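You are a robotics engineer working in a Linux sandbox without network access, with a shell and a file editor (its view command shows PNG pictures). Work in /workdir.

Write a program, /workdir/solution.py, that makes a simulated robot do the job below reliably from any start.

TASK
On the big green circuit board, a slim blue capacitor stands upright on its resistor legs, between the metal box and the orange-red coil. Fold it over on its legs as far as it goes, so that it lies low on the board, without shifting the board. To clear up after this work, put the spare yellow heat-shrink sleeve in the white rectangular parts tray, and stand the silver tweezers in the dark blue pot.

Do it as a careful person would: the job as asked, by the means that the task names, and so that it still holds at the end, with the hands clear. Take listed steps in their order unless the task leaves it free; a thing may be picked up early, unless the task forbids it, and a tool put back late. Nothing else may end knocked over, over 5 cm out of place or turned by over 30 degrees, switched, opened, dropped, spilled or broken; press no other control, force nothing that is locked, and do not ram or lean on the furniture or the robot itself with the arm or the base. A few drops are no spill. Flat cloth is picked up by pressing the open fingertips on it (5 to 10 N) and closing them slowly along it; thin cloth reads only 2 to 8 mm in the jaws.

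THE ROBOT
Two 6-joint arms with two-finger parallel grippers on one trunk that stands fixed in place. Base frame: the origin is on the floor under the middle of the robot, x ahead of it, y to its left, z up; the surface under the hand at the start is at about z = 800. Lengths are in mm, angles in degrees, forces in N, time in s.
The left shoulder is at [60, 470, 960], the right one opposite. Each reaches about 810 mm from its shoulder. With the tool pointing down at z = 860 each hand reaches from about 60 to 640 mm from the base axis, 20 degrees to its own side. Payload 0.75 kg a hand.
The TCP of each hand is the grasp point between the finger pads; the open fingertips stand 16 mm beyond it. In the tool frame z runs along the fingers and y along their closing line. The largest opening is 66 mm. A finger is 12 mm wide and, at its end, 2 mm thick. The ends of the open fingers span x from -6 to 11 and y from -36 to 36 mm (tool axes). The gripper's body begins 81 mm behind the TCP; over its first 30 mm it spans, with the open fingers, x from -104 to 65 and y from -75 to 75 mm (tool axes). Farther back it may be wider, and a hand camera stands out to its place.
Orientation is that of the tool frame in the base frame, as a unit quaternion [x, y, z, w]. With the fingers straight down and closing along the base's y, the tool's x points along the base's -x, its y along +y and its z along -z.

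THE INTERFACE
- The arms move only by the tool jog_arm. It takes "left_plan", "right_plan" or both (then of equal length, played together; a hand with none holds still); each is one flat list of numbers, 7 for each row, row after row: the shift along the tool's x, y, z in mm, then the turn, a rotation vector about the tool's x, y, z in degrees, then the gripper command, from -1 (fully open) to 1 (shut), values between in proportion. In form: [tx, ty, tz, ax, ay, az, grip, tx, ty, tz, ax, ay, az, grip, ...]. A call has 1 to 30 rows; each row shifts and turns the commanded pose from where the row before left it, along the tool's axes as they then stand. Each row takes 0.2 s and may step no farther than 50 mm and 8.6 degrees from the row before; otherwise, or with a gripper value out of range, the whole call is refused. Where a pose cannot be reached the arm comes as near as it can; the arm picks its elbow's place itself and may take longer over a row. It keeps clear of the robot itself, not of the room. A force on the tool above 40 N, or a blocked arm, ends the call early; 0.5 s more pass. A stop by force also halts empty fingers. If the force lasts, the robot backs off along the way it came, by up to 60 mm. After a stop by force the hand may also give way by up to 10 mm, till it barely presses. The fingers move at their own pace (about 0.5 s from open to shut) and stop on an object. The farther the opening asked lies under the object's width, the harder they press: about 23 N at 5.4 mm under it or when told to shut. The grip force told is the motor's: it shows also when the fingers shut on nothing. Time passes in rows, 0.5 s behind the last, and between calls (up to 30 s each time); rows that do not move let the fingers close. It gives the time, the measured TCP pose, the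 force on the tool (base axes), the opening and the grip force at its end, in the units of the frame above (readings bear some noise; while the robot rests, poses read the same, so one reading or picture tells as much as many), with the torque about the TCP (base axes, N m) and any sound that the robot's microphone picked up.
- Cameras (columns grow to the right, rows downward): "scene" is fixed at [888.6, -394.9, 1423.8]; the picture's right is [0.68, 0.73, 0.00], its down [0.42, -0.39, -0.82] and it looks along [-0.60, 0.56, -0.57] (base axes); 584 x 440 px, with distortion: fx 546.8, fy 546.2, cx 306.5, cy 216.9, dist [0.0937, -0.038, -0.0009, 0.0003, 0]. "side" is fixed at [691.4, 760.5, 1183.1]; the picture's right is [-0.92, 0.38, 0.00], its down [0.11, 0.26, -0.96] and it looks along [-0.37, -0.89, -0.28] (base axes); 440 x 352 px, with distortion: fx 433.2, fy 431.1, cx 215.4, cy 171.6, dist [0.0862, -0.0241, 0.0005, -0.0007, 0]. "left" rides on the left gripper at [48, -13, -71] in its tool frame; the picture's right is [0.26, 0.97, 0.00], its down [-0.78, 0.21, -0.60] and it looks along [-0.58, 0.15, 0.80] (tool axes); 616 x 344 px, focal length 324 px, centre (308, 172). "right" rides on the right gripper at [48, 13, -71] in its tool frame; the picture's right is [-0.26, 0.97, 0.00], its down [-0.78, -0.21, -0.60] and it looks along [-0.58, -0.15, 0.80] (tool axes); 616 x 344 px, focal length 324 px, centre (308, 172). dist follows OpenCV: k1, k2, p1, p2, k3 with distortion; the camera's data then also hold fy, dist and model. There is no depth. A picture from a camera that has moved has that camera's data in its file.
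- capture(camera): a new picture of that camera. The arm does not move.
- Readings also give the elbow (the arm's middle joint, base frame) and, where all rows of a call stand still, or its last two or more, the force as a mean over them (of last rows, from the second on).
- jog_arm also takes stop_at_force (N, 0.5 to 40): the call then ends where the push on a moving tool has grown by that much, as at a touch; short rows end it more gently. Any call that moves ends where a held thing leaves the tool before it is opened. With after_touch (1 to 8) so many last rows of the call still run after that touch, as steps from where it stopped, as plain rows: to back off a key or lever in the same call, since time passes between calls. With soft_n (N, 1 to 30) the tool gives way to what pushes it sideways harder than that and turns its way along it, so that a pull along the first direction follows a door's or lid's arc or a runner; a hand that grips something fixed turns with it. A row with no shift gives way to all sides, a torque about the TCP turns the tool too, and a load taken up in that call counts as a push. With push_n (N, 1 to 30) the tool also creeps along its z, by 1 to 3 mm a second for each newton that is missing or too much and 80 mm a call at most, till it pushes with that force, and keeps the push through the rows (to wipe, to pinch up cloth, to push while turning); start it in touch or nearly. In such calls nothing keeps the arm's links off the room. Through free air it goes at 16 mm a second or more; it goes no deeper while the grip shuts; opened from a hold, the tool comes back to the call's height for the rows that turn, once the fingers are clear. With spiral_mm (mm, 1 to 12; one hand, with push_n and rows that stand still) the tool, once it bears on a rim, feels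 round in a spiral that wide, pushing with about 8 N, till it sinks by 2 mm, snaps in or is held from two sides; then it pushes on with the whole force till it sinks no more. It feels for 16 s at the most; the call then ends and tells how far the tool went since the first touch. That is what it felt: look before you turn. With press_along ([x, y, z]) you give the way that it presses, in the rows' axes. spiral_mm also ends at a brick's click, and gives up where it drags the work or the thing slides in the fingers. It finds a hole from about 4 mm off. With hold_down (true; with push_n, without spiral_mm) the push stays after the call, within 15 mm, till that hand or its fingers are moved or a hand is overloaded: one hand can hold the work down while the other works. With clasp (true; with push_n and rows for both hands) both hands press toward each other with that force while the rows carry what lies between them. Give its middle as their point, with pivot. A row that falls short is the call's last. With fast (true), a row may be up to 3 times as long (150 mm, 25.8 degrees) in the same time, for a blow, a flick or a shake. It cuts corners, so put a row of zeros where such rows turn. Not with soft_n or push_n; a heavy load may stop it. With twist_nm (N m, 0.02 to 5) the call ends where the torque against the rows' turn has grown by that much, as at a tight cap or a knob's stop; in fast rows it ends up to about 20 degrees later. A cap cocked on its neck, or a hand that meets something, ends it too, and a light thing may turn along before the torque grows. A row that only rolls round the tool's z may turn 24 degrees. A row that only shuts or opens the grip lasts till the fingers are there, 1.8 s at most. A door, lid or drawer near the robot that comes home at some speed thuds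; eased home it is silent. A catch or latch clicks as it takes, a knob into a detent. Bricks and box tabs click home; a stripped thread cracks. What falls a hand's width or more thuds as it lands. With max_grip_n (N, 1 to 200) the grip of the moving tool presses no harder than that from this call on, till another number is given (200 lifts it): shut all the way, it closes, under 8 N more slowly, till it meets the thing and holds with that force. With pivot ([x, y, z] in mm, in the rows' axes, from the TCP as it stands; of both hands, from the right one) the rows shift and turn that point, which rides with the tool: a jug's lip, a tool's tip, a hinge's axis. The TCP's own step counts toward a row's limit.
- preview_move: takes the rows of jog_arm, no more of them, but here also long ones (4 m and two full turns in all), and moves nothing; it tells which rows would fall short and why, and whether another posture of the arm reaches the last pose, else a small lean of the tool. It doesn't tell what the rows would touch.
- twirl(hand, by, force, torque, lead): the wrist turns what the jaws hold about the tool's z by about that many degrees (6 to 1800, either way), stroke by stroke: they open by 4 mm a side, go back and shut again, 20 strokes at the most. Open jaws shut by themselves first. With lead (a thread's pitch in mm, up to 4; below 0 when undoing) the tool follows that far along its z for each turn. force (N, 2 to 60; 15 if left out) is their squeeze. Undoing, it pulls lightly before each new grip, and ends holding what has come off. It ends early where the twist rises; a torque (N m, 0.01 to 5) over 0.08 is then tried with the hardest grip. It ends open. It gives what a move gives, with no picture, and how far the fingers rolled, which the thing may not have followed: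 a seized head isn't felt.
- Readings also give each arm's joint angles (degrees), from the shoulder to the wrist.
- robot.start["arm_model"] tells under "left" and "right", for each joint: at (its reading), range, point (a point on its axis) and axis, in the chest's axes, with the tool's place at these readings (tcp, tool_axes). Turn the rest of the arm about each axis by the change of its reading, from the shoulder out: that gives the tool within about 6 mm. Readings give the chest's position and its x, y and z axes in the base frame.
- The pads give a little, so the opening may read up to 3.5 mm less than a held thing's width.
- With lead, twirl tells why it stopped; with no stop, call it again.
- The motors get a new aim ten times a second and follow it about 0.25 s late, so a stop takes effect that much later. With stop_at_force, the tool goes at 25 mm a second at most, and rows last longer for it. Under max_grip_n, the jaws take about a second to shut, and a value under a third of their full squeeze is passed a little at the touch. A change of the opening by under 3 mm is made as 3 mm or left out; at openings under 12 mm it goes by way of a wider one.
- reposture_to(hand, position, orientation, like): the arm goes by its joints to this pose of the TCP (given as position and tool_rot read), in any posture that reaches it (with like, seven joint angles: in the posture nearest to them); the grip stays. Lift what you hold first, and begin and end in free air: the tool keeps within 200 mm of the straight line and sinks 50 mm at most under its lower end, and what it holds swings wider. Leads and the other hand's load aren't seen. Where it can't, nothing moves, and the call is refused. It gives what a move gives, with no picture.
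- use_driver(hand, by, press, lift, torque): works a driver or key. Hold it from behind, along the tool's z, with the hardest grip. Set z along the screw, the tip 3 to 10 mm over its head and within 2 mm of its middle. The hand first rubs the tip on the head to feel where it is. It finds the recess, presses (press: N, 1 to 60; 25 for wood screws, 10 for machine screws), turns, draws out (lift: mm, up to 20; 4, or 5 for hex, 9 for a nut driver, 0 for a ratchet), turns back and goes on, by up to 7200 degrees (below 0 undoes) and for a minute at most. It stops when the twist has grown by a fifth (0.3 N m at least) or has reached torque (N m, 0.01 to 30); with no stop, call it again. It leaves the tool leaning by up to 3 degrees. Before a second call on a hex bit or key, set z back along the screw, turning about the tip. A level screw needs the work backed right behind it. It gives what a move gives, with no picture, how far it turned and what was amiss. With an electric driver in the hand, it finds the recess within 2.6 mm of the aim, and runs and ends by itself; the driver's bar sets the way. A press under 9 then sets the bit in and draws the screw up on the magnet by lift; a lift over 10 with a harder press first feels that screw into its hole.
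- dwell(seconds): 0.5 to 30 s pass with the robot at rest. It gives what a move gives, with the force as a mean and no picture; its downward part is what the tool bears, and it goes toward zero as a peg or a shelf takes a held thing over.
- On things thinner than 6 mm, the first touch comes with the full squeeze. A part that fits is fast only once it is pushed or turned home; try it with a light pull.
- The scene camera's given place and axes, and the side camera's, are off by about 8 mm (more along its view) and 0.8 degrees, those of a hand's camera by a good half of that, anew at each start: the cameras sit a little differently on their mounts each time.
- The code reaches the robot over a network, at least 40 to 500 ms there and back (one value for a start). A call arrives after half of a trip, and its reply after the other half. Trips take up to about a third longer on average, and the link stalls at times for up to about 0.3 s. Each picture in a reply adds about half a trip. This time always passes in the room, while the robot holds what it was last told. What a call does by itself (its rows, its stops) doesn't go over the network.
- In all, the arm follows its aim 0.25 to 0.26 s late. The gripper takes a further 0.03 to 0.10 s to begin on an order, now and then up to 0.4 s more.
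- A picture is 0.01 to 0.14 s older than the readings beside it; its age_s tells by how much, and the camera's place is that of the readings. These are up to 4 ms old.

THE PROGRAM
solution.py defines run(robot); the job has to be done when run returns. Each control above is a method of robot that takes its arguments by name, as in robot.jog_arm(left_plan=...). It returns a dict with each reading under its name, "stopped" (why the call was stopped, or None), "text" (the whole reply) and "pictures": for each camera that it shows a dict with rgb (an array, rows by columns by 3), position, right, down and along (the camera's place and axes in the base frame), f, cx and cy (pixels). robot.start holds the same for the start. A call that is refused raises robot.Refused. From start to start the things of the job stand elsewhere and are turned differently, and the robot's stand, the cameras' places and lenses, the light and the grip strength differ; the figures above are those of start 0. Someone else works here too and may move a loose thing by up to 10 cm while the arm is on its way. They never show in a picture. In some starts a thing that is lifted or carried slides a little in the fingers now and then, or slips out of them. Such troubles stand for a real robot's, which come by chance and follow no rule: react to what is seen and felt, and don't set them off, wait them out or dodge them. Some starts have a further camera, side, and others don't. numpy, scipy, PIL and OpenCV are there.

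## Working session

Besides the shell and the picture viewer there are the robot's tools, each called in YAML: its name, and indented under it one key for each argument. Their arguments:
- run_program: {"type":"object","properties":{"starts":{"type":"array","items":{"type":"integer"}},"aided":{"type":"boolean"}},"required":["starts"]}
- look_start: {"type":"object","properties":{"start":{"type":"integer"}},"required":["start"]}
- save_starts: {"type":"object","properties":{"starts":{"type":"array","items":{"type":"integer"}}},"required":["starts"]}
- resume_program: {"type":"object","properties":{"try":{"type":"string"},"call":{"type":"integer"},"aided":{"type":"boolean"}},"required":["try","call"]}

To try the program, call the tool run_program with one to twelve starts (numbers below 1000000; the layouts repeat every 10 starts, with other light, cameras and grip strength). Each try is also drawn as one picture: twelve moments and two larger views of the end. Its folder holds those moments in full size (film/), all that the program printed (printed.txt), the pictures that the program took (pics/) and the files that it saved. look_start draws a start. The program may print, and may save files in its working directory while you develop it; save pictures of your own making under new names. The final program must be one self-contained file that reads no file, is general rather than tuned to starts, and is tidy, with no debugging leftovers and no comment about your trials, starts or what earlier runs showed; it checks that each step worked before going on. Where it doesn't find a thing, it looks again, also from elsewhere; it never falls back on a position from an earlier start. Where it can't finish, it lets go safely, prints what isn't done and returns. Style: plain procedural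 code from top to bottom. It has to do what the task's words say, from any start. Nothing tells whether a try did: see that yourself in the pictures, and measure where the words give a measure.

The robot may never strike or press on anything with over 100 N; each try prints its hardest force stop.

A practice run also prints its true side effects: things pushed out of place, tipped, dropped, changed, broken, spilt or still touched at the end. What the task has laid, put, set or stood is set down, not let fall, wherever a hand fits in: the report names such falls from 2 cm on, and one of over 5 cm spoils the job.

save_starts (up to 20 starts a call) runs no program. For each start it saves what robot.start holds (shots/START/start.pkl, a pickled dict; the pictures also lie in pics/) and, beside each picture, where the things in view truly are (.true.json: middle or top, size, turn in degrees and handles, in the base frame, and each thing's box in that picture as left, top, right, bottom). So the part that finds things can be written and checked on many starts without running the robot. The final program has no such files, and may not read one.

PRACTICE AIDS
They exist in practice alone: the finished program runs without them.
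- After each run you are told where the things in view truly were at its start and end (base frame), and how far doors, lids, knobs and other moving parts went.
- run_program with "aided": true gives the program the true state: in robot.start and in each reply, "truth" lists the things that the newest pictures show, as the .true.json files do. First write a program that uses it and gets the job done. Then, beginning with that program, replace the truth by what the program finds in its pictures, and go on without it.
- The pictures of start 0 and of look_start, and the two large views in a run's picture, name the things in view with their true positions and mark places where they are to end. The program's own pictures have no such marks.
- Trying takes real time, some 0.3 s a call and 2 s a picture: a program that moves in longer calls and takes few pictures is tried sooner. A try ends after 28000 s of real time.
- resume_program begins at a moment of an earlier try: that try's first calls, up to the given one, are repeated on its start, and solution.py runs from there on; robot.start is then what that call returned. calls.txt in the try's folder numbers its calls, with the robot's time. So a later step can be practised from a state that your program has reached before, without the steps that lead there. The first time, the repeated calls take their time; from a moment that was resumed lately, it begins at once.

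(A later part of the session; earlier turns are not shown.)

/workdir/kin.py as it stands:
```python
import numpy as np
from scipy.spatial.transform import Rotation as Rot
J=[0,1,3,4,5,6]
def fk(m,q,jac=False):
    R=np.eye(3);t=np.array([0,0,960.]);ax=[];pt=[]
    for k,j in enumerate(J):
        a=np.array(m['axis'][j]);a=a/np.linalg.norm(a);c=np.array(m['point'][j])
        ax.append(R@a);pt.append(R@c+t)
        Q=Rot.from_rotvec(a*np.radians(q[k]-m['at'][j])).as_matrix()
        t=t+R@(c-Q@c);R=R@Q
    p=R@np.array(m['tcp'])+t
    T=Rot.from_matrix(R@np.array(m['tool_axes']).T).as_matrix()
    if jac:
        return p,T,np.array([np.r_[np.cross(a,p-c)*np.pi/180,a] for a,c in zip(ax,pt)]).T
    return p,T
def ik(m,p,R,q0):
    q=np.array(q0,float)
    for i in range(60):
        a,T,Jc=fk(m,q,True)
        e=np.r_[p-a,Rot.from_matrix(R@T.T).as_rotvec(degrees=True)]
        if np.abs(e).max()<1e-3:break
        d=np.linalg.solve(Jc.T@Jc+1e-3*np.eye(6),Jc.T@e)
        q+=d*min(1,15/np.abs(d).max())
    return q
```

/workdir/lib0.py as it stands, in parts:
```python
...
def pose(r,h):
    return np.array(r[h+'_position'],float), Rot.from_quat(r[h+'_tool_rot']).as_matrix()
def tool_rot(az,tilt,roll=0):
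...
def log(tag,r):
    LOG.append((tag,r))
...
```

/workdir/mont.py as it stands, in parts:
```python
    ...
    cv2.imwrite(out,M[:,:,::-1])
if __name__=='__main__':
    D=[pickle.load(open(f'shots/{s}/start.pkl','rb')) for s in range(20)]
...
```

run_program:
  starts: [0,1,5,6]
  aided: true

```text
start 0: the program ran to its end; ended at 65 s after 90 calls; force stops 0; side effects: none; picture: runs/005_start0/film.png
truly, at the start (base frame, mm): upright blue capacitor middle [663.0, 161.0, 824.0], turned to -0.0 degrees (shut 0.0, open 68.0); wide heat-shrink sleeve middle [410.0, 270.0, 803.0], turned -90.0 degrees; white parts tray top [380.0, 150.0, 803.0], turned -90.0 degrees; curved tweezers middle [357.0, 31.0, 801.0], turned 173.0 degrees; tool pot middle [443.0, -106.0, 840.0], turned 17.0 degrees; tweezers leaf middle [357.0, 31.0, 805.0], turned to 5.0 degrees (shut 5.0, open 0.0); cement resistor middle [362.0, 150.0, 806.0], turned -96.0 degrees; cement resistor middle [386.0, 150.0, 806.0], turned -82.0 degrees; one-amp ceramic fuse middle [416.0, 166.0, 806.0], turned -90.0 degrees; white parts tray middle [380.0, 150.0, 807.0], turned -90.0 degrees; two-amp ceramic fuse middle [410.0, 136.0, 806.0], turned -70.0 degrees; fine heat-shrink sleeve middle [510.0, -2.0, 803.0], turned -15.0 degrees; wide heat-shrink sleeve middle [534.0, -72.0, 805.0], turned -80.0 degrees; thin heat-shrink sleeve middle [538.0, -2.0, 803.0], turned -70.0 degrees; solid-core audio wire middle [581.0, -122.0, 803.0], turned -90.0 degrees; processor chip middle [600.0, 8.0, 811.0], turned -90.0 degrees
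truly, at the end (base frame, mm): upright blue capacitor middle [663.0, 161.0, 824.0], turned to -0.0 degrees (shut 0.0, open 68.0); wide heat-shrink sleeve middle [410.0, 270.0, 803.0], turned -90.0 degrees; white parts tray top [380.0, 150.0, 803.0], turned -90.0 degrees; curved tweezers middle [357.0, 31.0, 801.0], turned 173.0 degrees; tool pot middle [443.0, -106.0, 840.0], turned 17.0 degrees; tweezers leaf middle [357.0, 31.0, 805.0], turned to 5.0 degrees (shut 5.0, open 0.0); thin heat-shrink sleeve middle [516.0, -32.0, 803.0], turned -125.0 degrees; fine heat-shrink sleeve middle [510.0, -2.0, 803.0], turned -15.0 degrees; wide heat-shrink sleeve middle [534.0, -72.0, 805.0], turned -80.0 degrees; thin heat-shrink sleeve middle [538.0, -2.0, 803.0], turned -70.0 degrees; two-amp ceramic fuse middle [410.0, 136.0, 806.0], turned -70.0 degrees; cement resistor middle [362.0, 150.0, 806.0], turned -96.0 degrees; cement resistor middle [386.0, 150.0, 806.0], turned -82.0 degrees; white parts tray middle [380.0, 150.0, 807.0], turned -90.0 degrees; one-amp ceramic fuse middle [416.0, 166.0, 806.0], turned -90.0 degrees; solid-core audio wire middle [581.0, -122.0, 803.0], turned -90.0 degrees
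truly, parts that move: upright blue capacitor turns from 0 (shut) to 68 (open) degrees: -0 at the start, -0 to -0 on the way, -0 at the end; tweezers leaf turns from 5 (shut) to 0 (open) degrees: 5 at the start, 5 to 5 on the way, 5 at the end; phase trimmer wheel turns from -130 (shut) to 130 (open) degrees: -0 at the start, -0 to -0 on the way, -0 at the end; hue trimmer wheel turns from -130 (shut) to 130 (open) degrees: -0 at the start, -0 to -0 on the way, -0 at the end; channel switch slides from 0 (shut) to 5 (open) mm: 0 at the start, 0 to 0 on the way, 0 at the end; board power switch slides from 0 (shut) to 6 (open) mm: 0 at the start, 0 to 0 on the way, 0 at the end; reset button slides from 0 (shut) to 2 (open) mm: -0 at the start, -0 to -0 on the way, -0 at the end

start 1: the program ran to its end; ended at 102 s after 90 calls; force stops 1, the hardest at 40 N; side effects: none; picture: runs/005_start1/film.png
truly, at the start (base frame, mm): upright blue capacitor middle [663.0, 161.0, 824.0], turned to -0.0 degrees (shut 0.0, open 68.0); wide heat-shrink sleeve middle [410.0, 270.0, 803.0], turned -90.0 degrees; white parts tray top [380.0, 150.0, 803.0], turned -90.0 degrees; curved tweezers middle [336.0, 26.0, 801.0], turned -164.0 degrees; tool pot middle [374.0, -86.0, 840.0], turned -68.0 degrees; tweezers leaf middle [335.0, 26.0, 805.0], turned to 5.0 degrees (shut 5.0, open 0.0); one-amp ceramic fuse middle [416.0, 166.0, 806.0], turned -90.0 degrees; cement resistor middle [386.0, 150.0, 806.0], turned -82.0 degrees; cement resistor middle [362.0, 150.0, 806.0], turned -96.0 degrees; white parts tray middle [380.0, 150.0, 807.0], turned -90.0 degrees; two-amp ceramic fuse middle [410.0, 136.0, 806.0], turned -70.0 degrees; flux brush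 middle [559.0, 395.0, 807.0], turned -28.0 degrees; video chip middle [609.0, 172.0, 811.0], turned -90.0 degrees; thin heat-shrink sleeve middle [538.0, -2.0, 803.0], turned -70.0 degrees; wide heat-shrink sleeve middle [534.0, -72.0, 805.0], turned -80.0 degrees; solvent dish middle [650.0, 435.0, 815.0], turned -90.0 degrees
truly, at the end (base frame, mm): upright blue capacitor middle [663.0, 161.0, 824.0], turned to -0.0 degrees (shut 0.0, open 68.0); wide heat-shrink sleeve middle [410.0, 270.0, 803.0], turned -90.0 degrees; white parts tray top [380.0, 150.0, 803.0], turned -90.0 degrees; curved tweezers middle [336.0, 26.0, 801.0], turned -164.0 degrees; tool pot middle [374.0, -86.0, 840.0], turned -68.0 degrees; tweezers leaf middle [335.0, 26.0, 805.0], turned to 5.0 degrees (shut 5.0, open 0.0); thin heat-shrink sleeve middle [516.0, -32.0, 803.0], turned -125.0 degrees; fine heat-shrink sleeve middle [510.0, -2.0, 803.0], turned -15.0 degrees; wide heat-shrink sleeve middle [534.0, -72.0, 805.0], turned -80.0 degrees; thin heat-shrink sleeve middle [538.0, -2.0, 803.0], turned -70.0 degrees; two-amp ceramic fuse middle [410.0, 136.0, 806.0], turned -70.0 degrees; cement resistor middle [362.0, 150.0, 806.0], turned -96.0 degrees; one-amp ceramic fuse middle [416.0, 166.0, 806.0], turned -90.0 degrees; cement resistor middle [386.0, 150.0, 806.0], turned -82.0 degrees; white parts tray middle [380.0, 150.0, 807.0], turned -90.0 degrees; solid-core audio wire middle [581.0, -122.0, 803.0], turned -90.0 degrees
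truly, parts that move: upright blue capacitor turns from 0 (shut) to 68 (open) degrees: -0 at the start, -0 to -0 on the way, -0 at the end; tweezers leaf turns from 5 (shut) to 0 (open) degrees: 5 at the start, 5 to 5 on the way, 5 at the end; phase trimmer wheel turns from -130 (shut) to 130 (open) degrees: -0 at the start, -0 to -0 on the way, -0 at the end; hue trimmer wheel turns from -130 (shut) to 130 (open) degrees: -0 at the start, -0 to -0 on the way, -0 at the end; channel switch slides from 0 (shut) to 5 (open) mm: 0 at the start, 0 to 0 on the way, 0 at the end; board power switch slides from 0 (shut) to 6 (open) mm: 0 at the start, 0 to 0 on the way, 0 at the end; reset button slides from 0 (shut) to 2 (open) mm: -0 at the start, -0 to -0 on the way, -0 at the end

start 5: the program ran to its end; ended at 62 s after 90 calls; force stops 0; side effects: none; picture: runs/005_start5/film.png
truly, at the start (base frame, mm): upright blue capacitor middle [663.0, 161.0, 824.0], turned to -0.0 degrees (shut 0.0, open 68.0); wide heat-shrink sleeve middle [410.0, 270.0, 803.0], turned -90.0 degrees; white parts tray top [380.0, 150.0, 803.0], turned -90.0 degrees; curved tweezers middle [361.0, -8.0, 801.0], turned 171.0 degrees; tool pot middle [328.0, -119.0, 840.0], turned -137.0 degrees; tweezers leaf middle [362.0, -8.0, 805.0], turned to 5.0 degrees (shut 5.0, open 0.0); cement resistor middle [362.0, 150.0, 806.0], turned -96.0 degrees; cement resistor middle [386.0, 150.0, 806.0], turned -82.0 degrees; white parts tray middle [380.0, 150.0, 807.0], turned -90.0 degrees; one-amp ceramic fuse middle [416.0, 166.0, 806.0], turned -90.0 degrees; two-amp ceramic fuse middle [410.0, 136.0, 806.0], turned -70.0 degrees; thin heat-shrink sleeve middle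 [516.0, -32.0, 803.0], turned -125.0 degrees; wide heat-shrink sleeve middle [534.0, -72.0, 805.0], turned -80.0 degrees; thin heat-shrink sleeve middle [538.0, -2.0, 803.0], turned -70.0 degrees; flux brush middle [559.0, 395.0, 807.0], turned -28.0 degrees; video chip middle [609.0, 172.0, 811.0], turned -90.0 degrees
truly, at the end (base frame, mm): upright blue capacitor middle [663.0, 161.0, 824.0], turned to -0.0 degrees (shut 0.0, open 68.0); wide heat-shrink sleeve middle [410.0, 270.0, 803.0], turned -90.0 degrees; white parts tray top [380.0, 150.0, 803.0], turned -90.0 degrees; curved tweezers middle [361.0, -8.0, 801.0], turned 171.0 degrees; tool pot middle [328.0, -119.0, 840.0], turned -137.0 degrees; tweezers leaf middle [362.0, -8.0, 805.0], turned to 5.0 degrees (shut 5.0, open 0.0); thin heat-shrink sleeve middle [516.0, -32.0, 803.0], turned -125.0 degrees; fine heat-shrink sleeve middle [510.0, -2.0, 803.0], turned -15.0 degrees; wide heat-shrink sleeve middle [534.0, -72.0, 805.0], turned -80.0 degrees; thin heat-shrink sleeve middle [538.0, -2.0, 803.0], turned -70.0 degrees; two-amp ceramic fuse middle [410.0, 136.0, 806.0], turned -70.0 degrees; cement resistor middle [362.0, 150.0, 806.0], turned -96.0 degrees; cement resistor middle [386.0, 150.0, 806.0], turned -82.0 degrees; white parts tray middle [380.0, 150.0, 807.0], turned -90.0 degrees; solid-core audio wire middle [581.0, -122.0, 803.0], turned -90.0 degrees; one-amp ceramic fuse middle [416.0, 166.0, 806.0], turned -90.0 degrees
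truly, parts that move: upright blue capacitor turns from 0 (shut) to 68 (open) degrees: -0 at the start, -0 to -0 on the way, -0 at the end; tweezers leaf turns from 5 (shut) to 0 (open) degrees: 5 at the start, 5 to 5 on the way, 5 at the end; phase trimmer wheel turns from -130 (shut) to 130 (open) degrees: -0 at the start, -0 to -0 on the way, -0 at the end; hue trimmer wheel turns from -130 (shut) to 130 (open) degrees: -0 at the start, -0 to -0 on the way, -0 at the end; channel switch slides from 0 (shut) to 5 (open) mm: 0 at the start, 0 to 0 on the way, 0 at the end; board power switch slides from 0 (shut) to 6 (open) mm: 0 at the start, 0 to 0 on the way, 0 at the end; reset button slides from 0 (shut) to 2 (open) mm: -0 at the start, -0 to -0 on the way, -0 at the end

start 6: the program ran to its end; ended at 67 s after 90 calls; force stops 2, the hardest at 40 N; side effects: none; picture: runs/005_start6/film.png
truly, at the start (base frame, mm): upright blue capacitor middle [663.0, 161.0, 824.0], turned to -0.0 degrees (shut 0.0, open 68.0); wide heat-shrink sleeve middle [410.0, 270.0, 803.0], turned -90.0 degrees; white parts tray top [380.0, 150.0, 803.0], turned -90.0 degrees; curved tweezers middle [347.0, -11.0, 801.0], turned -104.0 degrees; tool pot middle [388.0, -204.0, 840.0], turned 53.0 degrees; tweezers leaf middle [347.0, -11.0, 805.0], turned to 5.0 degrees (shut 5.0, open 0.0); cement resistor middle [362.0, 150.0, 806.0], turned -96.0 degrees; one-amp ceramic fuse middle [416.0, 166.0, 806.0], turned -90.0 degrees; cement resistor middle [386.0, 150.0, 806.0], turned -82.0 degrees; white parts tray middle [380.0, 150.0, 807.0], turned -90.0 degrees; two-amp ceramic fuse middle [410.0, 136.0, 806.0], turned -70.0 degrees; fine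 heat-shrink sleeve middle [510.0, -2.0, 803.0], turned -15.0 degrees; wide heat-shrink sleeve middle [534.0, -72.0, 805.0], turned -80.0 degrees; thin heat-shrink sleeve middle [538.0, -2.0, 803.0], turned -70.0 degrees; flux brush middle [559.0, 395.0, 807.0], turned -28.0 degrees; video chip middle [609.0, 172.0, 811.0], turned -90.0 degrees
truly, at the end (base frame, mm): upright blue capacitor middle [663.0, 161.0, 824.0], turned to -0.0 degrees (shut 0.0, open 68.0); wide heat-shrink sleeve middle [410.0, 270.0, 803.0], turned -90.0 degrees; white parts tray top [380.0, 150.0, 803.0], turned -90.0 degrees; curved tweezers middle [347.0, -11.0, 801.0], turned -104.0 degrees; tool pot middle [388.0, -204.0, 840.0], turned 53.0 degrees; tweezers leaf middle [347.0, -11.0, 805.0], turned to 5.0 degrees (shut 5.0, open 0.0); thin heat-shrink sleeve middle [516.0, -32.0, 803.0], turned -125.0 degrees; fine heat-shrink sleeve middle [510.0, -2.0, 803.0], turned -15.0 degrees; wide heat-shrink sleeve middle [534.0, -72.0, 805.0], turned -80.0 degrees; thin heat-shrink sleeve middle [538.0, -2.0, 803.0], turned -70.0 degrees; two-amp ceramic fuse middle [410.0, 136.0, 806.0], turned -70.0 degrees; cement resistor middle [362.0, 150.0, 806.0], turned -96.0 degrees; cement resistor middle [386.0, 150.0, 806.0], turned -82.0 degrees; white parts tray middle [380.0, 150.0, 807.0], turned -90.0 degrees; solid-core audio wire middle [580.0, -122.0, 803.0], turned -90.0 degrees; one-amp ceramic fuse middle [416.0, 166.0, 806.0], turned -90.0 degrees
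truly, parts that move: upright blue capacitor turns from 0 (shut) to 68 (open) degrees: -0 at the start, -0 to -0 on the way, -0 at the end; tweezers leaf turns from 5 (shut) to 0 (open) degrees: 5 at the start, 5 to 5 on the way, 5 at the end; phase trimmer wheel turns from -130 (shut) to 130 (open) degrees: -0 at the start, -0 to -0 on the way, -0 at the end; hue trimmer wheel turns from -130 (shut) to 130 (open) degrees: -0 at the start, -0 to -0 on the way, -0 at the end; channel switch slides from 0 (shut) to 5 (open) mm: 0 at the start, 0 to 0 on the way, 0 at the end; board power switch slides from 0 (shut) to 6 (open) mm: 0 at the start, 0 to 0 on the way, 0 at the end; reset button slides from 0 (shut) to 2 (open) mm: -0 at the start, -0 to -0 on the way, -0 at the end
```

```bash
cd /workdir; cat > an3.py <<'E'
from lib0 import *
from kin import *
import sys
for s in [1,6]:
  L=pickle.load(open(f'runs/005_start{s}/log.pkl','rb'))
  print('start',s)
  for i,(t,r) in enumerate(L[1:37]):
    h=r['hand'];m=L[0][1]['arm_model'][h]
    p,R=r['cmd'];q=np.array(r[h+'_joint angles'])[J]
    b,U=pose(r,h)
    qc=ik(m,np.array(p),R,q)
    f=lambda v,n=1:' '.join(f'{x:5.{n}f}' for x in v)
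    if r['stopped'] or (i<20 and s==1) or (s==6 and 5<i<22): print(i,f"{r['time']:5.1f}",f(q[1:3]),'|',f((q-qc)),'|',f(b-p,1),'|',f(r[h+'_contact_force'],0),r['stopped'] or '')
E
python3 an3.py
```

```text
start 1
0   1.3   6.2  92.6 |  -0.1  -0.3  -0.9  -0.1   0.7   0.0 |   1.3  -0.1   6.5 |     2    -0     6 
1   3.5  17.7  77.5 |   0.1  -0.7   0.9  -0.1  -0.4   0.7 |  -2.1   1.1   1.2 |   -14    11    -7 
2   5.6  32.3  53.8 |   0.0  -0.6   0.6  -0.1  -0.2  -0.4 |  -1.1   0.9   2.4 |   -18    15    -9 
3   7.7  52.7  16.3 |   0.2  -1.0   1.5  -0.1  -0.8  -0.2 |  -1.1  -0.9   2.2 |   -13     9    -4 
4   9.4  53.6  15.0 |   2.4  -3.6  -0.0  -0.1   4.2   2.4 | -39.4  -0.3  29.5 |   -10     8    -2 
5  11.3  48.6  34.6 |   2.1 -16.4  30.0  -0.1 -11.1   2.3 | -39.0   0.6   9.5 |    30   -21     6 
6  13.2  46.1  43.3 |   1.9 -14.7  26.0  -0.0  -9.1   2.7 | -39.3   2.2   9.9 |    29   -19     3 
7  15.0  43.1  53.5 |   2.2  -8.9  14.7  -0.6  -3.3   2.5 | -39.9   0.1   9.9 |    24   -17     1 
8  16.7  42.8  54.3 |   2.1 -10.6  15.1  -0.8  -3.4   2.9 | -38.9   0.2  24.0 |    12    -8     5 
9  18.4  42.8  57.6 |   1.8 -10.1  14.3  -0.8  -2.9   2.9 | -38.2   2.4  23.4 |    12    -8     4 
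10  20.3  44.9  54.9 |   2.0 -12.7  18.8  -1.5  -5.3   3.8 | -40.3   2.8  27.6 |   -21    16    -2 
11  22.0  47.6  50.8 |   2.2 -14.6  22.7  -1.8  -7.4   4.5 | -40.8   0.0  28.3 |   -24    15    -2 
12  24.1  43.3  51.8 |   2.0  -9.2  15.4  -1.4  -4.8   3.0 | -35.7  -0.8   8.1 |    23   -15    -0 
13  26.6  43.5  49.2 |   1.9 -14.0  20.5  -1.3  -6.3   3.4 | -39.3   3.2  31.2 |   -18    11    -2 
14  29.4  45.4  47.9 |   2.1 -14.5  21.9  -1.2  -7.2   3.1 | -39.8   0.2  29.8 |   -23    14    -4 
15  31.9  47.1  46.5 |   2.1 -15.7  24.4  -1.1  -8.1   3.1 | -40.2   0.4  30.1 |   -23    15    -2 
16  34.0  46.2  53.0 |   2.0 -10.3  17.7  -1.3  -5.2   2.2 | -40.0   1.3   8.0 |    27   -18    -1 
17  37.1  46.1  51.1 |   1.9 -12.5  20.8  -1.0  -6.6   2.1 | -41.7   0.8  13.5 |     5    -4    -2 
18  39.9  45.8  52.6 |   2.0 -10.5  17.7  -1.1  -5.3   2.1 | -40.0  -0.5   8.3 |    28   -16     1 
19  42.6  45.7  53.0 |   1.8 -10.6  18.1  -1.0  -5.5   2.1 | -39.6   1.3   8.1 |    26   -13     0 
33  76.1  13.3  87.0 |  -0.6  -9.7  12.3  -1.0  -1.6  -2.5 | -18.4  48.2  12.0 |     6   -10     5 stopped in row 3 (left hand): the force on the tool passed its limit at 40 N (the readings are from after the stop) (hand on the other arm); the commanded pose is now the measured one
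start 6
6   8.9  46.6  42.4 |   2.0 -14.2  25.3  -0.2  -8.7   2.8 | -38.6   1.2  10.2 |    31   -20     4 
7   9.8  43.1  53.3 |   2.3  -9.0  14.5  -0.3  -3.1   2.6 | -41.2  -1.2   9.9 |    26   -18     1 
8  10.8  42.9  55.0 |   2.2 -10.5  15.9  -0.6  -3.6   3.1 | -42.0  -0.6  19.1 |    18   -12     3 
9  11.7  42.9  57.8 |   2.0 -10.0  14.6  -0.6  -2.8   3.2 | -40.0   1.9  20.6 |    16   -11     4 
10  12.6  44.8  54.6 |   2.1 -12.8  18.6  -1.3  -4.9   4.0 | -41.3   1.5  30.4 |   -23    16    -3 
11  13.6  47.6  50.5 |   2.1 -14.6  22.5  -1.4  -7.0   4.4 | -41.4  -0.2  29.3 |   -24    16    -2 
12  15.3  42.4  53.3 |   2.0 -10.1  17.0  -0.9  -4.8   2.7 | -40.6   0.6   8.4 |    18   -11    -2 
13  17.1  43.3  49.7 |   2.0 -14.2  21.0  -1.1  -6.6   3.4 | -40.9   2.3  30.1 |   -25    16    -6 
14  18.8  45.1  48.2 |   2.2 -14.8  22.3  -1.1  -7.2   3.5 | -41.7  -0.5  30.9 |   -10     5     0 
15  20.6  46.2  48.2 |   2.2 -16.6  26.1  -1.2  -9.1   3.3 | -43.0  -0.1  30.3 |   -21    13    -2 
16  22.1  46.0  53.6 |   2.1 -10.5  18.3  -1.3  -5.4   2.5 | -42.1   0.4   6.9 |    27   -17    -1 
17  24.5  45.9  51.9 |   2.1 -12.7  21.7  -1.1  -7.0   2.5 | -44.0   0.4  11.6 |    -5     3    -5 
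18  26.5  45.7  53.0 |   2.0 -10.6  18.2  -1.0  -5.3   2.2 | -41.5  -0.3   7.4 |    24   -13    -1 
19  28.4  45.4  53.5 |   1.9 -10.9  18.6  -0.8  -5.7   2.4 | -41.9   0.0   7.3 |    15    -9    -4 
20  30.2  45.7  50.1 |   1.7 -15.6  24.2  -1.0  -8.2   2.5 | -41.1   2.1  30.3 |   -13     9     1 
21  32.0  48.9  45.2 |   1.8 -15.9  25.0  -1.0  -8.3   2.7 | -40.9   1.6  30.1 |   -27    16    -4 
34  51.9  21.2  72.8 |  11.5 -20.4  33.1 -12.2 -16.1  12.7 | -83.6  17.7  11.8 |    10   -19     4 stopped in row 2 (left hand): the force on the tool passed its limit at 40 N (the readings are from after the stop) (hand on the other arm); the commanded pose is now the measured one
```

```bash
cd /workdir; cat > sfm.py <<'E'
from lib0 import *
import scipy.sparse as sp, scipy.sparse.linalg as spl
F,CX,CY=323.5,308.,172.
sift=cv2.SIFT_create(2500,contrastThreshold=0.02)
def cam(pic):
    R=np.array([pic['right'],pic['down'],pic['along']]).T
    return np.array(pic['position'],float),Rot.from_matrix(R).as_matrix()
def fmask(h):
    m=np.full((344,616),255,np.uint8)
    for poly in ([(0,40),(230,45),(230,110),(90,344),(0,344)],[(420,105),(460,105),(616,200),(616,344),(440,344),(390,150)]):
        P=np.array(poly)
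        if h=='right': P=P*[-1,1]+[616,0]
        cv2.fillPoly(m,[P.astype(np.int32)],0)
    return m
def feats(rgb,h,mask=None):
    g=cv2.resize(cv2.cvtColor(rgb,cv2.COLOR_RGB2GRAY),None,fx=2,fy=2,interpolation=cv2.INTER_CUBIC)
    k,d=sift.detectAndCompute(g,cv2.resize(fmask(h) if mask is None else mask,None,fx=2,fy=2))
    if d is None: return np.zeros((0,2)),np.zeros((0,128),np.float32)
    d=np.sqrt(d/d.sum(1,keepdims=True))
    return (np.array([x.pt for x in k])-0.25+0.5)/2, d.astype(np.float32)
def match(d1,d2,ratio=0.8):
    S=d1@d2.T; j=S.argmax(1); i=np.arange(len(d1)); b=S[i,j].copy(); back=S.argmax(0); S[i,j]=-1; s=S.max(1)
    ok=(np.sqrt(np.maximum(2-2*b,0))<ratio*np.sqrt(2-2*s))&(back[j]==i)
    return i[ok],j[ok]
def nrm(uv): return (uv-[CX,CY])/F
def skew(v):
    S=np.zeros(v.shape[:-1]+(3,3));S[...,0,1]=-v[...,2];S[...,0,2]=v[...,1];S[...,1,0]=v[...,2];S[...,1,2]=-v[...,0];S[...,2,0]=-v[...,1];S[...,2,1]=v[...,0];return S
def ba(C,Rs,X,ci,pi,uv,C0,R0,its=20,sig=1.0,wp=1/20,wr=1/5):
    n=len(C);m=len(X)
    for it in range(its):
        d=X[pi]-C[ci]; Rt=Rs[ci].transpose(0,2,1); x=np.einsum('nij,nj->ni',Rt,d); z=np.maximum(x[:,2],20)
        r=x[:,:2]/z[:,None]*F+[CX,CY]-uv; e=np.linalg.norm(r,axis=1)
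        w=np.sqrt(1/(1+(e/sig)**2))
        P=np.zeros((len(z),2,3));P[:,0,0]=P[:,1,1]=F/z;P[:,:,2]=-F*x[:,:2]/z[:,None]**2
        JX=P@Rt*w[:,None,None]; JC=np.concatenate([-JX,JX@skew(d)*np.pi/180],2); r=r*w[:,None]
        V=np.zeros((m,3,3));np.add.at(V,pi,JX.transpose(0,2,1)@JX);V+=np.eye(3)*1e-3
        U=np.zeros((n,6,6));np.add.at(U,ci,JC.transpose(0,2,1)@JC)
        gx=np.zeros((m,3));np.add.at(gx,pi,np.einsum('nij,ni->nj',JX,r))
        gc=np.zeros((n,6));np.add.at(gc,ci,np.einsum('nij,ni->nj',JC,r))
        ww=np.array([wp]*3+[wr]*3)**2
        U+=np.diag(ww); gc+=ww*np.c_[C-C0,Rot.from_matrix(Rs@R0.transpose(0,2,1)).as_rotvec(degrees=True)]
        Wb=JC.transpose(0,2,1)@JX
        W=sp.coo_matrix((Wb.ravel(),((ci[:,None,None]*6+np.arange(6)[:,None]+0*np.arange(3)).ravel(),(pi[:,None,None]*3+0*np.arange(6)[:,None]+np.arange(3)).ravel())),shape=(6*n,3*m)).tocsr()
        Vi=sp.bsr_matrix((np.linalg.inv(V),np.arange(m),np.arange(m+1))).tocsr()
        S=sp.block_diag(list(U)).toarray()-(W@Vi@W.T).toarray()
        dc=-np.linalg.solve(S,gc.ravel()-W@(Vi@gx.ravel())); dx=-(Vi@(gx.ravel()+W.T@dc))
        dc=dc.reshape(-1,6);C=C+dc[:,:3];Rs=Rot.from_rotvec(dc[:,3:],degrees=True).as_matrix()@Rs;X=X+dx.reshape(-1,3)
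    return C,Rs,X,e
def tri(C,Rs,ci,pi,uv,m):
    d=np.einsum('nij,nj->ni',Rs[ci],np.c_[nrm(uv),np.ones(len(uv))]);d/=np.linalg.norm(d,axis=1)[:,None]
    A=np.eye(3)-d[:,:,None]*d[:,None,:];M=np.zeros((m,3,3));b=np.zeros((m,3))
    np.add.at(M,pi,A);np.add.at(b,pi,np.einsum('nij,nj->ni',A,C[ci]))
    M[:,2,2]+=1e-2;b[:,2]+=1e-2*808
    return np.linalg.solve(M,b[...,None])[...,0]
if __name__=='__main__':
    V=[]
    for s in [0,1,5,6]:
        for i,(t,r) in enumerate(pickle.load(open(f'runs/005_start{s}/log.pkl','rb'))[1:]):
            r['s']=s;r['i']=i;r['uv'],r['d']=feats(r['pic']['rgb'],r['hand']);V.append(r)
    C0=np.array([cam(v['pic'])[0] for v in V]);R0=np.array([cam(v['pic'])[1] for v in V])
    print([len(v['uv']) for v in V[:45]])
    off=np.cumsum([0]+[len(v['uv']) for v in V]);E=[]
    look=C0+R0[:,:,2]*((808-C0[:,2])/R0[:,2,2])[:,None]
    for a in range(len(V)):
        dist=np.linalg.norm(C0-C0[a],axis=1)+0.5*np.linalg.norm(look-look[a],axis=1)
        for b in np.argsort(dist)[1:30]:
            if b<a and dist[b]<1e9 and (b,a) in [e[:2] for e in E[-3000:]]: continue
            i,j=match(V[a]['d'],V[b]['d'])
            if len(i)<15: continue
            Em,ok=cv2.findEssentialMat(nrm(V[a]['uv'][i]),nrm(V[b]['uv'][j]),np.eye(3),cv2.RANSAC,0.999,1.0/F)
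            if ok is None: continue
            ok=ok.ravel()>0
            def pl(k,uv):
                d=np.c_[nrm(uv),np.ones(len(uv))]@R0[k].T
                return C0[k]+d*((808-C0[k,2])/np.minimum(d[:,2],-0.05))[:,None]
            ok&=np.linalg.norm(pl(a,V[a]['uv'][i])-pl(b,V[b]['uv'][j]),axis=1)<120
            if ok.sum()>=15: E.append((a,b,off[a]+i[ok],off[b]+j[ok]))
    A=np.concatenate([e[2] for e in E]);B=np.concatenate([e[3] for e in E])
    from scipy.sparse.csgraph import connected_components
    _,lab=connected_components(sp.coo_matrix((np.ones(len(A)),(A,B)),shape=(off[-1],)*2),directed=False)
    cnt=np.bincount(lab);keep=cnt[lab]>=4
    ci=np.repeat(np.arange(len(V)),np.diff(off))[keep];uv=np.concatenate([v['uv'] for v in V])[keep];D=np.concatenate([v['d'] for v in V])[keep]
    _,pi=np.unique(lab[keep],return_inverse=True)
    X=tri(C0,R0,ci,pi,uv,pi.max()+1);C,Rs=C0,R0
    for sig in [20,8,3,1]:
        C,Rs,X,e=ba(C,Rs,X,ci,pi,uv,C0,R0,8,sig);print(sig,len(X),len(uv),np.percentile(e,[25,50,75,90]))
    ok=e<1.5;ok&=np.bincount(pi[ok],minlength=len(X))[pi]>=4
    ci,uv,D=ci[ok],uv[ok],D[ok];u,pi=np.unique(pi[ok],return_inverse=True);X=X[u]
    C,Rs,X,e=ba(C,Rs,X,ci,pi,uv,C0,R0,15,0.7);print(len(X),len(uv),np.percentile(e,[25,50,75,90]))
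    print(np.bincount(ci,minlength=len(V)).reshape(4,-1))
    for v in V: v.pop('d')
    pickle.dump(dict(V=V,C=C,Rs=Rs,X=X,ci=ci,pi=pi,uv=uv,D=D,C0=C0,R0=R0),open('map0.pkl','wb'))
E
time python3 sfm.py
```

```text
[1436, 1778, 1802, 1828, 1795, 1853, 2004, 1903, 2005, 1978, 1992, 2040, 1906, 1846, 1991, 2088, 2174, 1930, 2022, 1970, 2058, 1935, 2131, 2121, 2234, 2011, 2082, 2042, 1705, 2139, 1965, 1942, 1925, 1958, 1964, 1862, 1180, 1157, 1731, 1904, 1676, 1838, 1671, 1557, 1633]
20 7824 95729 [0.4 0.7 1.6 5.1]
8 7824 95729 [0.3 0.5 1.3 3.8]
3 7824 95729 [0.2 0.5 1.1 3.4]
1 7824 95729 [0.2 0.4 1.  3.7]
7135 76882 [0.2 0.3 0.5 0.9]
[[245 514 590 547 589 530 587 573 509 522 507 456 369 383 470 446 441 334 449 354 314 280 445 550 511 422 398 532 532 542 377 406 537 538 525 237 365 403 561 600 509 407 528 408 390]
 [263 485 617 593 599 536 518 538 555 585 562 534 436 433 548 494 583 345 470 451 363 352 462 546 517 546 494 621 634 538 484 386 498 510 567 181 273 259 290 277 178 122 258 260 184]
 [213 428 364 351 429 337 302 272 335 386 369 331 265 234 265 305 343 237 288 247 221 190 275 375 310 301 279 353 404 392 343 322 419 376 369 206 383 420 562 588 561 380 526 434 365]
 [190 378 493 540 508 482 573 567 560 526 555 486 464 405 578 442 523 337 472 353 295 301 367 522 568 573 505 731 577 491 431 350 432 398 418 133 370 366 607 592 459 390 417 444 381]]
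real	1m59.418s
user	3m13.851s
sys	0m5.195s
```

```bash
cd /workdir; cat > align.py <<'E'
from sfm import *
from scipy.optimize import least_squares
import itertools
M=pickle.load(open('map0.pkl','rb'));V=M['V']
obs=[]
for k,v in enumerate(V):
    for t in v['truth']:
        if 'box' in t and 'size' in t and any(w in t['name'] for w in ['chip','fuse','resistor','sleeve']):
            b=np.array(t['box'],float)
            if b[0]<1 or b[1]<1 or b[2]>614 or b[3]>342: continue
            sz=np.array(t['size'])
            if t['tilt']==90: sz=sz[[2,0,1]]
            c=np.array(t['centre']);c[2]=np.mean(t['foot_top_z'])
            obs.append((k,t['name'],c+Rot.from_euler('z',t['yaw'],degrees=True).apply(np.array(list(itertools.product([-.5,.5],repeat=3)))*sz),b))
ks=np.array([o[0] for o in obs]);P=np.array([o[2] for o in obs]);B=np.array([o[3] for o in obs])
c0=np.array([600,100,808.])
def tf(x):
    Q=Rot.from_rotvec(x[:3],degrees=True).as_matrix();s=1+x[6]/100
    return (lambda Y:(Y-c0)@Q.T*s+c0+x[3:6]),Q
def res(x):
    f,Q=tf(x);C=f(M['C'])[ks];R=(Q@M['Rs'])[ks]
    y=np.einsum('nji,nkj->nki',R,P-C[:,None]);u=y[...,:2]/y[...,2:]*F+[CX,CY]
    return ((u.min(1)+u.max(1))/2-(B[:,:2]+B[:,2:])/2+x[7:9]).ravel()
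s=least_squares(res,np.zeros(9),loss='soft_l1');np.set_printoptions(precision=2);print(s.x,len(obs))
r=res(s.x).reshape(-1,2)
for n in sorted(set(o[1] for o in obs)):
    q=r[[o[1]==n for o in obs]];print(n,len(q),np.median(q,0),q.std(0))
f,Q=tf(s.x);M['C']=f(M['C']);M['X']=f(M['X']);M['Rs']=Q@M['Rs']
pickle.dump(M,open('map.pkl','wb'))
X=M['X']
for nm,sel in [('board',(X[:,0]>565)&(X[:,0]<720)&(X[:,1]>-50)&(X[:,1]<210)&(X[:,2]<808.5)&(X[:,2]>803)),('table',(X[:,0]<490)&(abs(X[:,2]-800)<3))]:
    Y=X[sel];print(nm,len(Y),np.percentile(Y[:,2],[10,25,50,75,90]))
E
python3 align.py
cat > an4.py <<'E'
from sfm import *
from kin import *
M=pickle.load(open('map.pkl','rb'));V=M['V']
f=lambda v,n=1:' '.join(f'{x:5.{n}f}' for x in v)
for k,v in enumerate(V):
    if v['s'] in(0,) or (v['s']==5 and v['i']%3==0)or v['i'] in (0,10,15,21,30,38):
        h=v['hand'];p,R=pose(v,h);C0,R0=M['C0'][k],M['R0'][k];Q=M['Rs'][k]@R0.T
        tcp=M['C'][k]+Q@(p-C0);rv=Rot.from_matrix(Q).as_rotvec(degrees=True)
        print(v['s'],f"{v['i']:2d}",h[0],f(np.array(v[h+'_joint angles'])[J],0),'| tcp',f(tcp-p),'| rot',f(rv),'| tool',f(R.T@rv))
E
python3 an4.py
```

```text
Traceback (most recent call last):
  File "/workdir/align.py", line 24, in <module>
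    s=least_squares(res,np.zeros(9),loss='soft_l1');np.set_printoptions(precision=2);print(s.x,len(obs))
  File "/workdir/align.py", line 21, in res
    f,Q=tf(x);C=f(M['C'])[ks];R=(Q@M['Rs'])[ks]
                ~~~~~~~~~^^^^
IndexError: arrays used as indices must be of integer (or boolean) type
Traceback (most recent call last):
  File "/workdir/an4.py", line 3, in <module>
    M=pickle.load(open('map.pkl','rb'));V=M['V']
                  ~~~~^^^^^^^^^^^^^^^^
FileNotFoundError: [Errno 2] No such file or directory: 'map.pkl'
```

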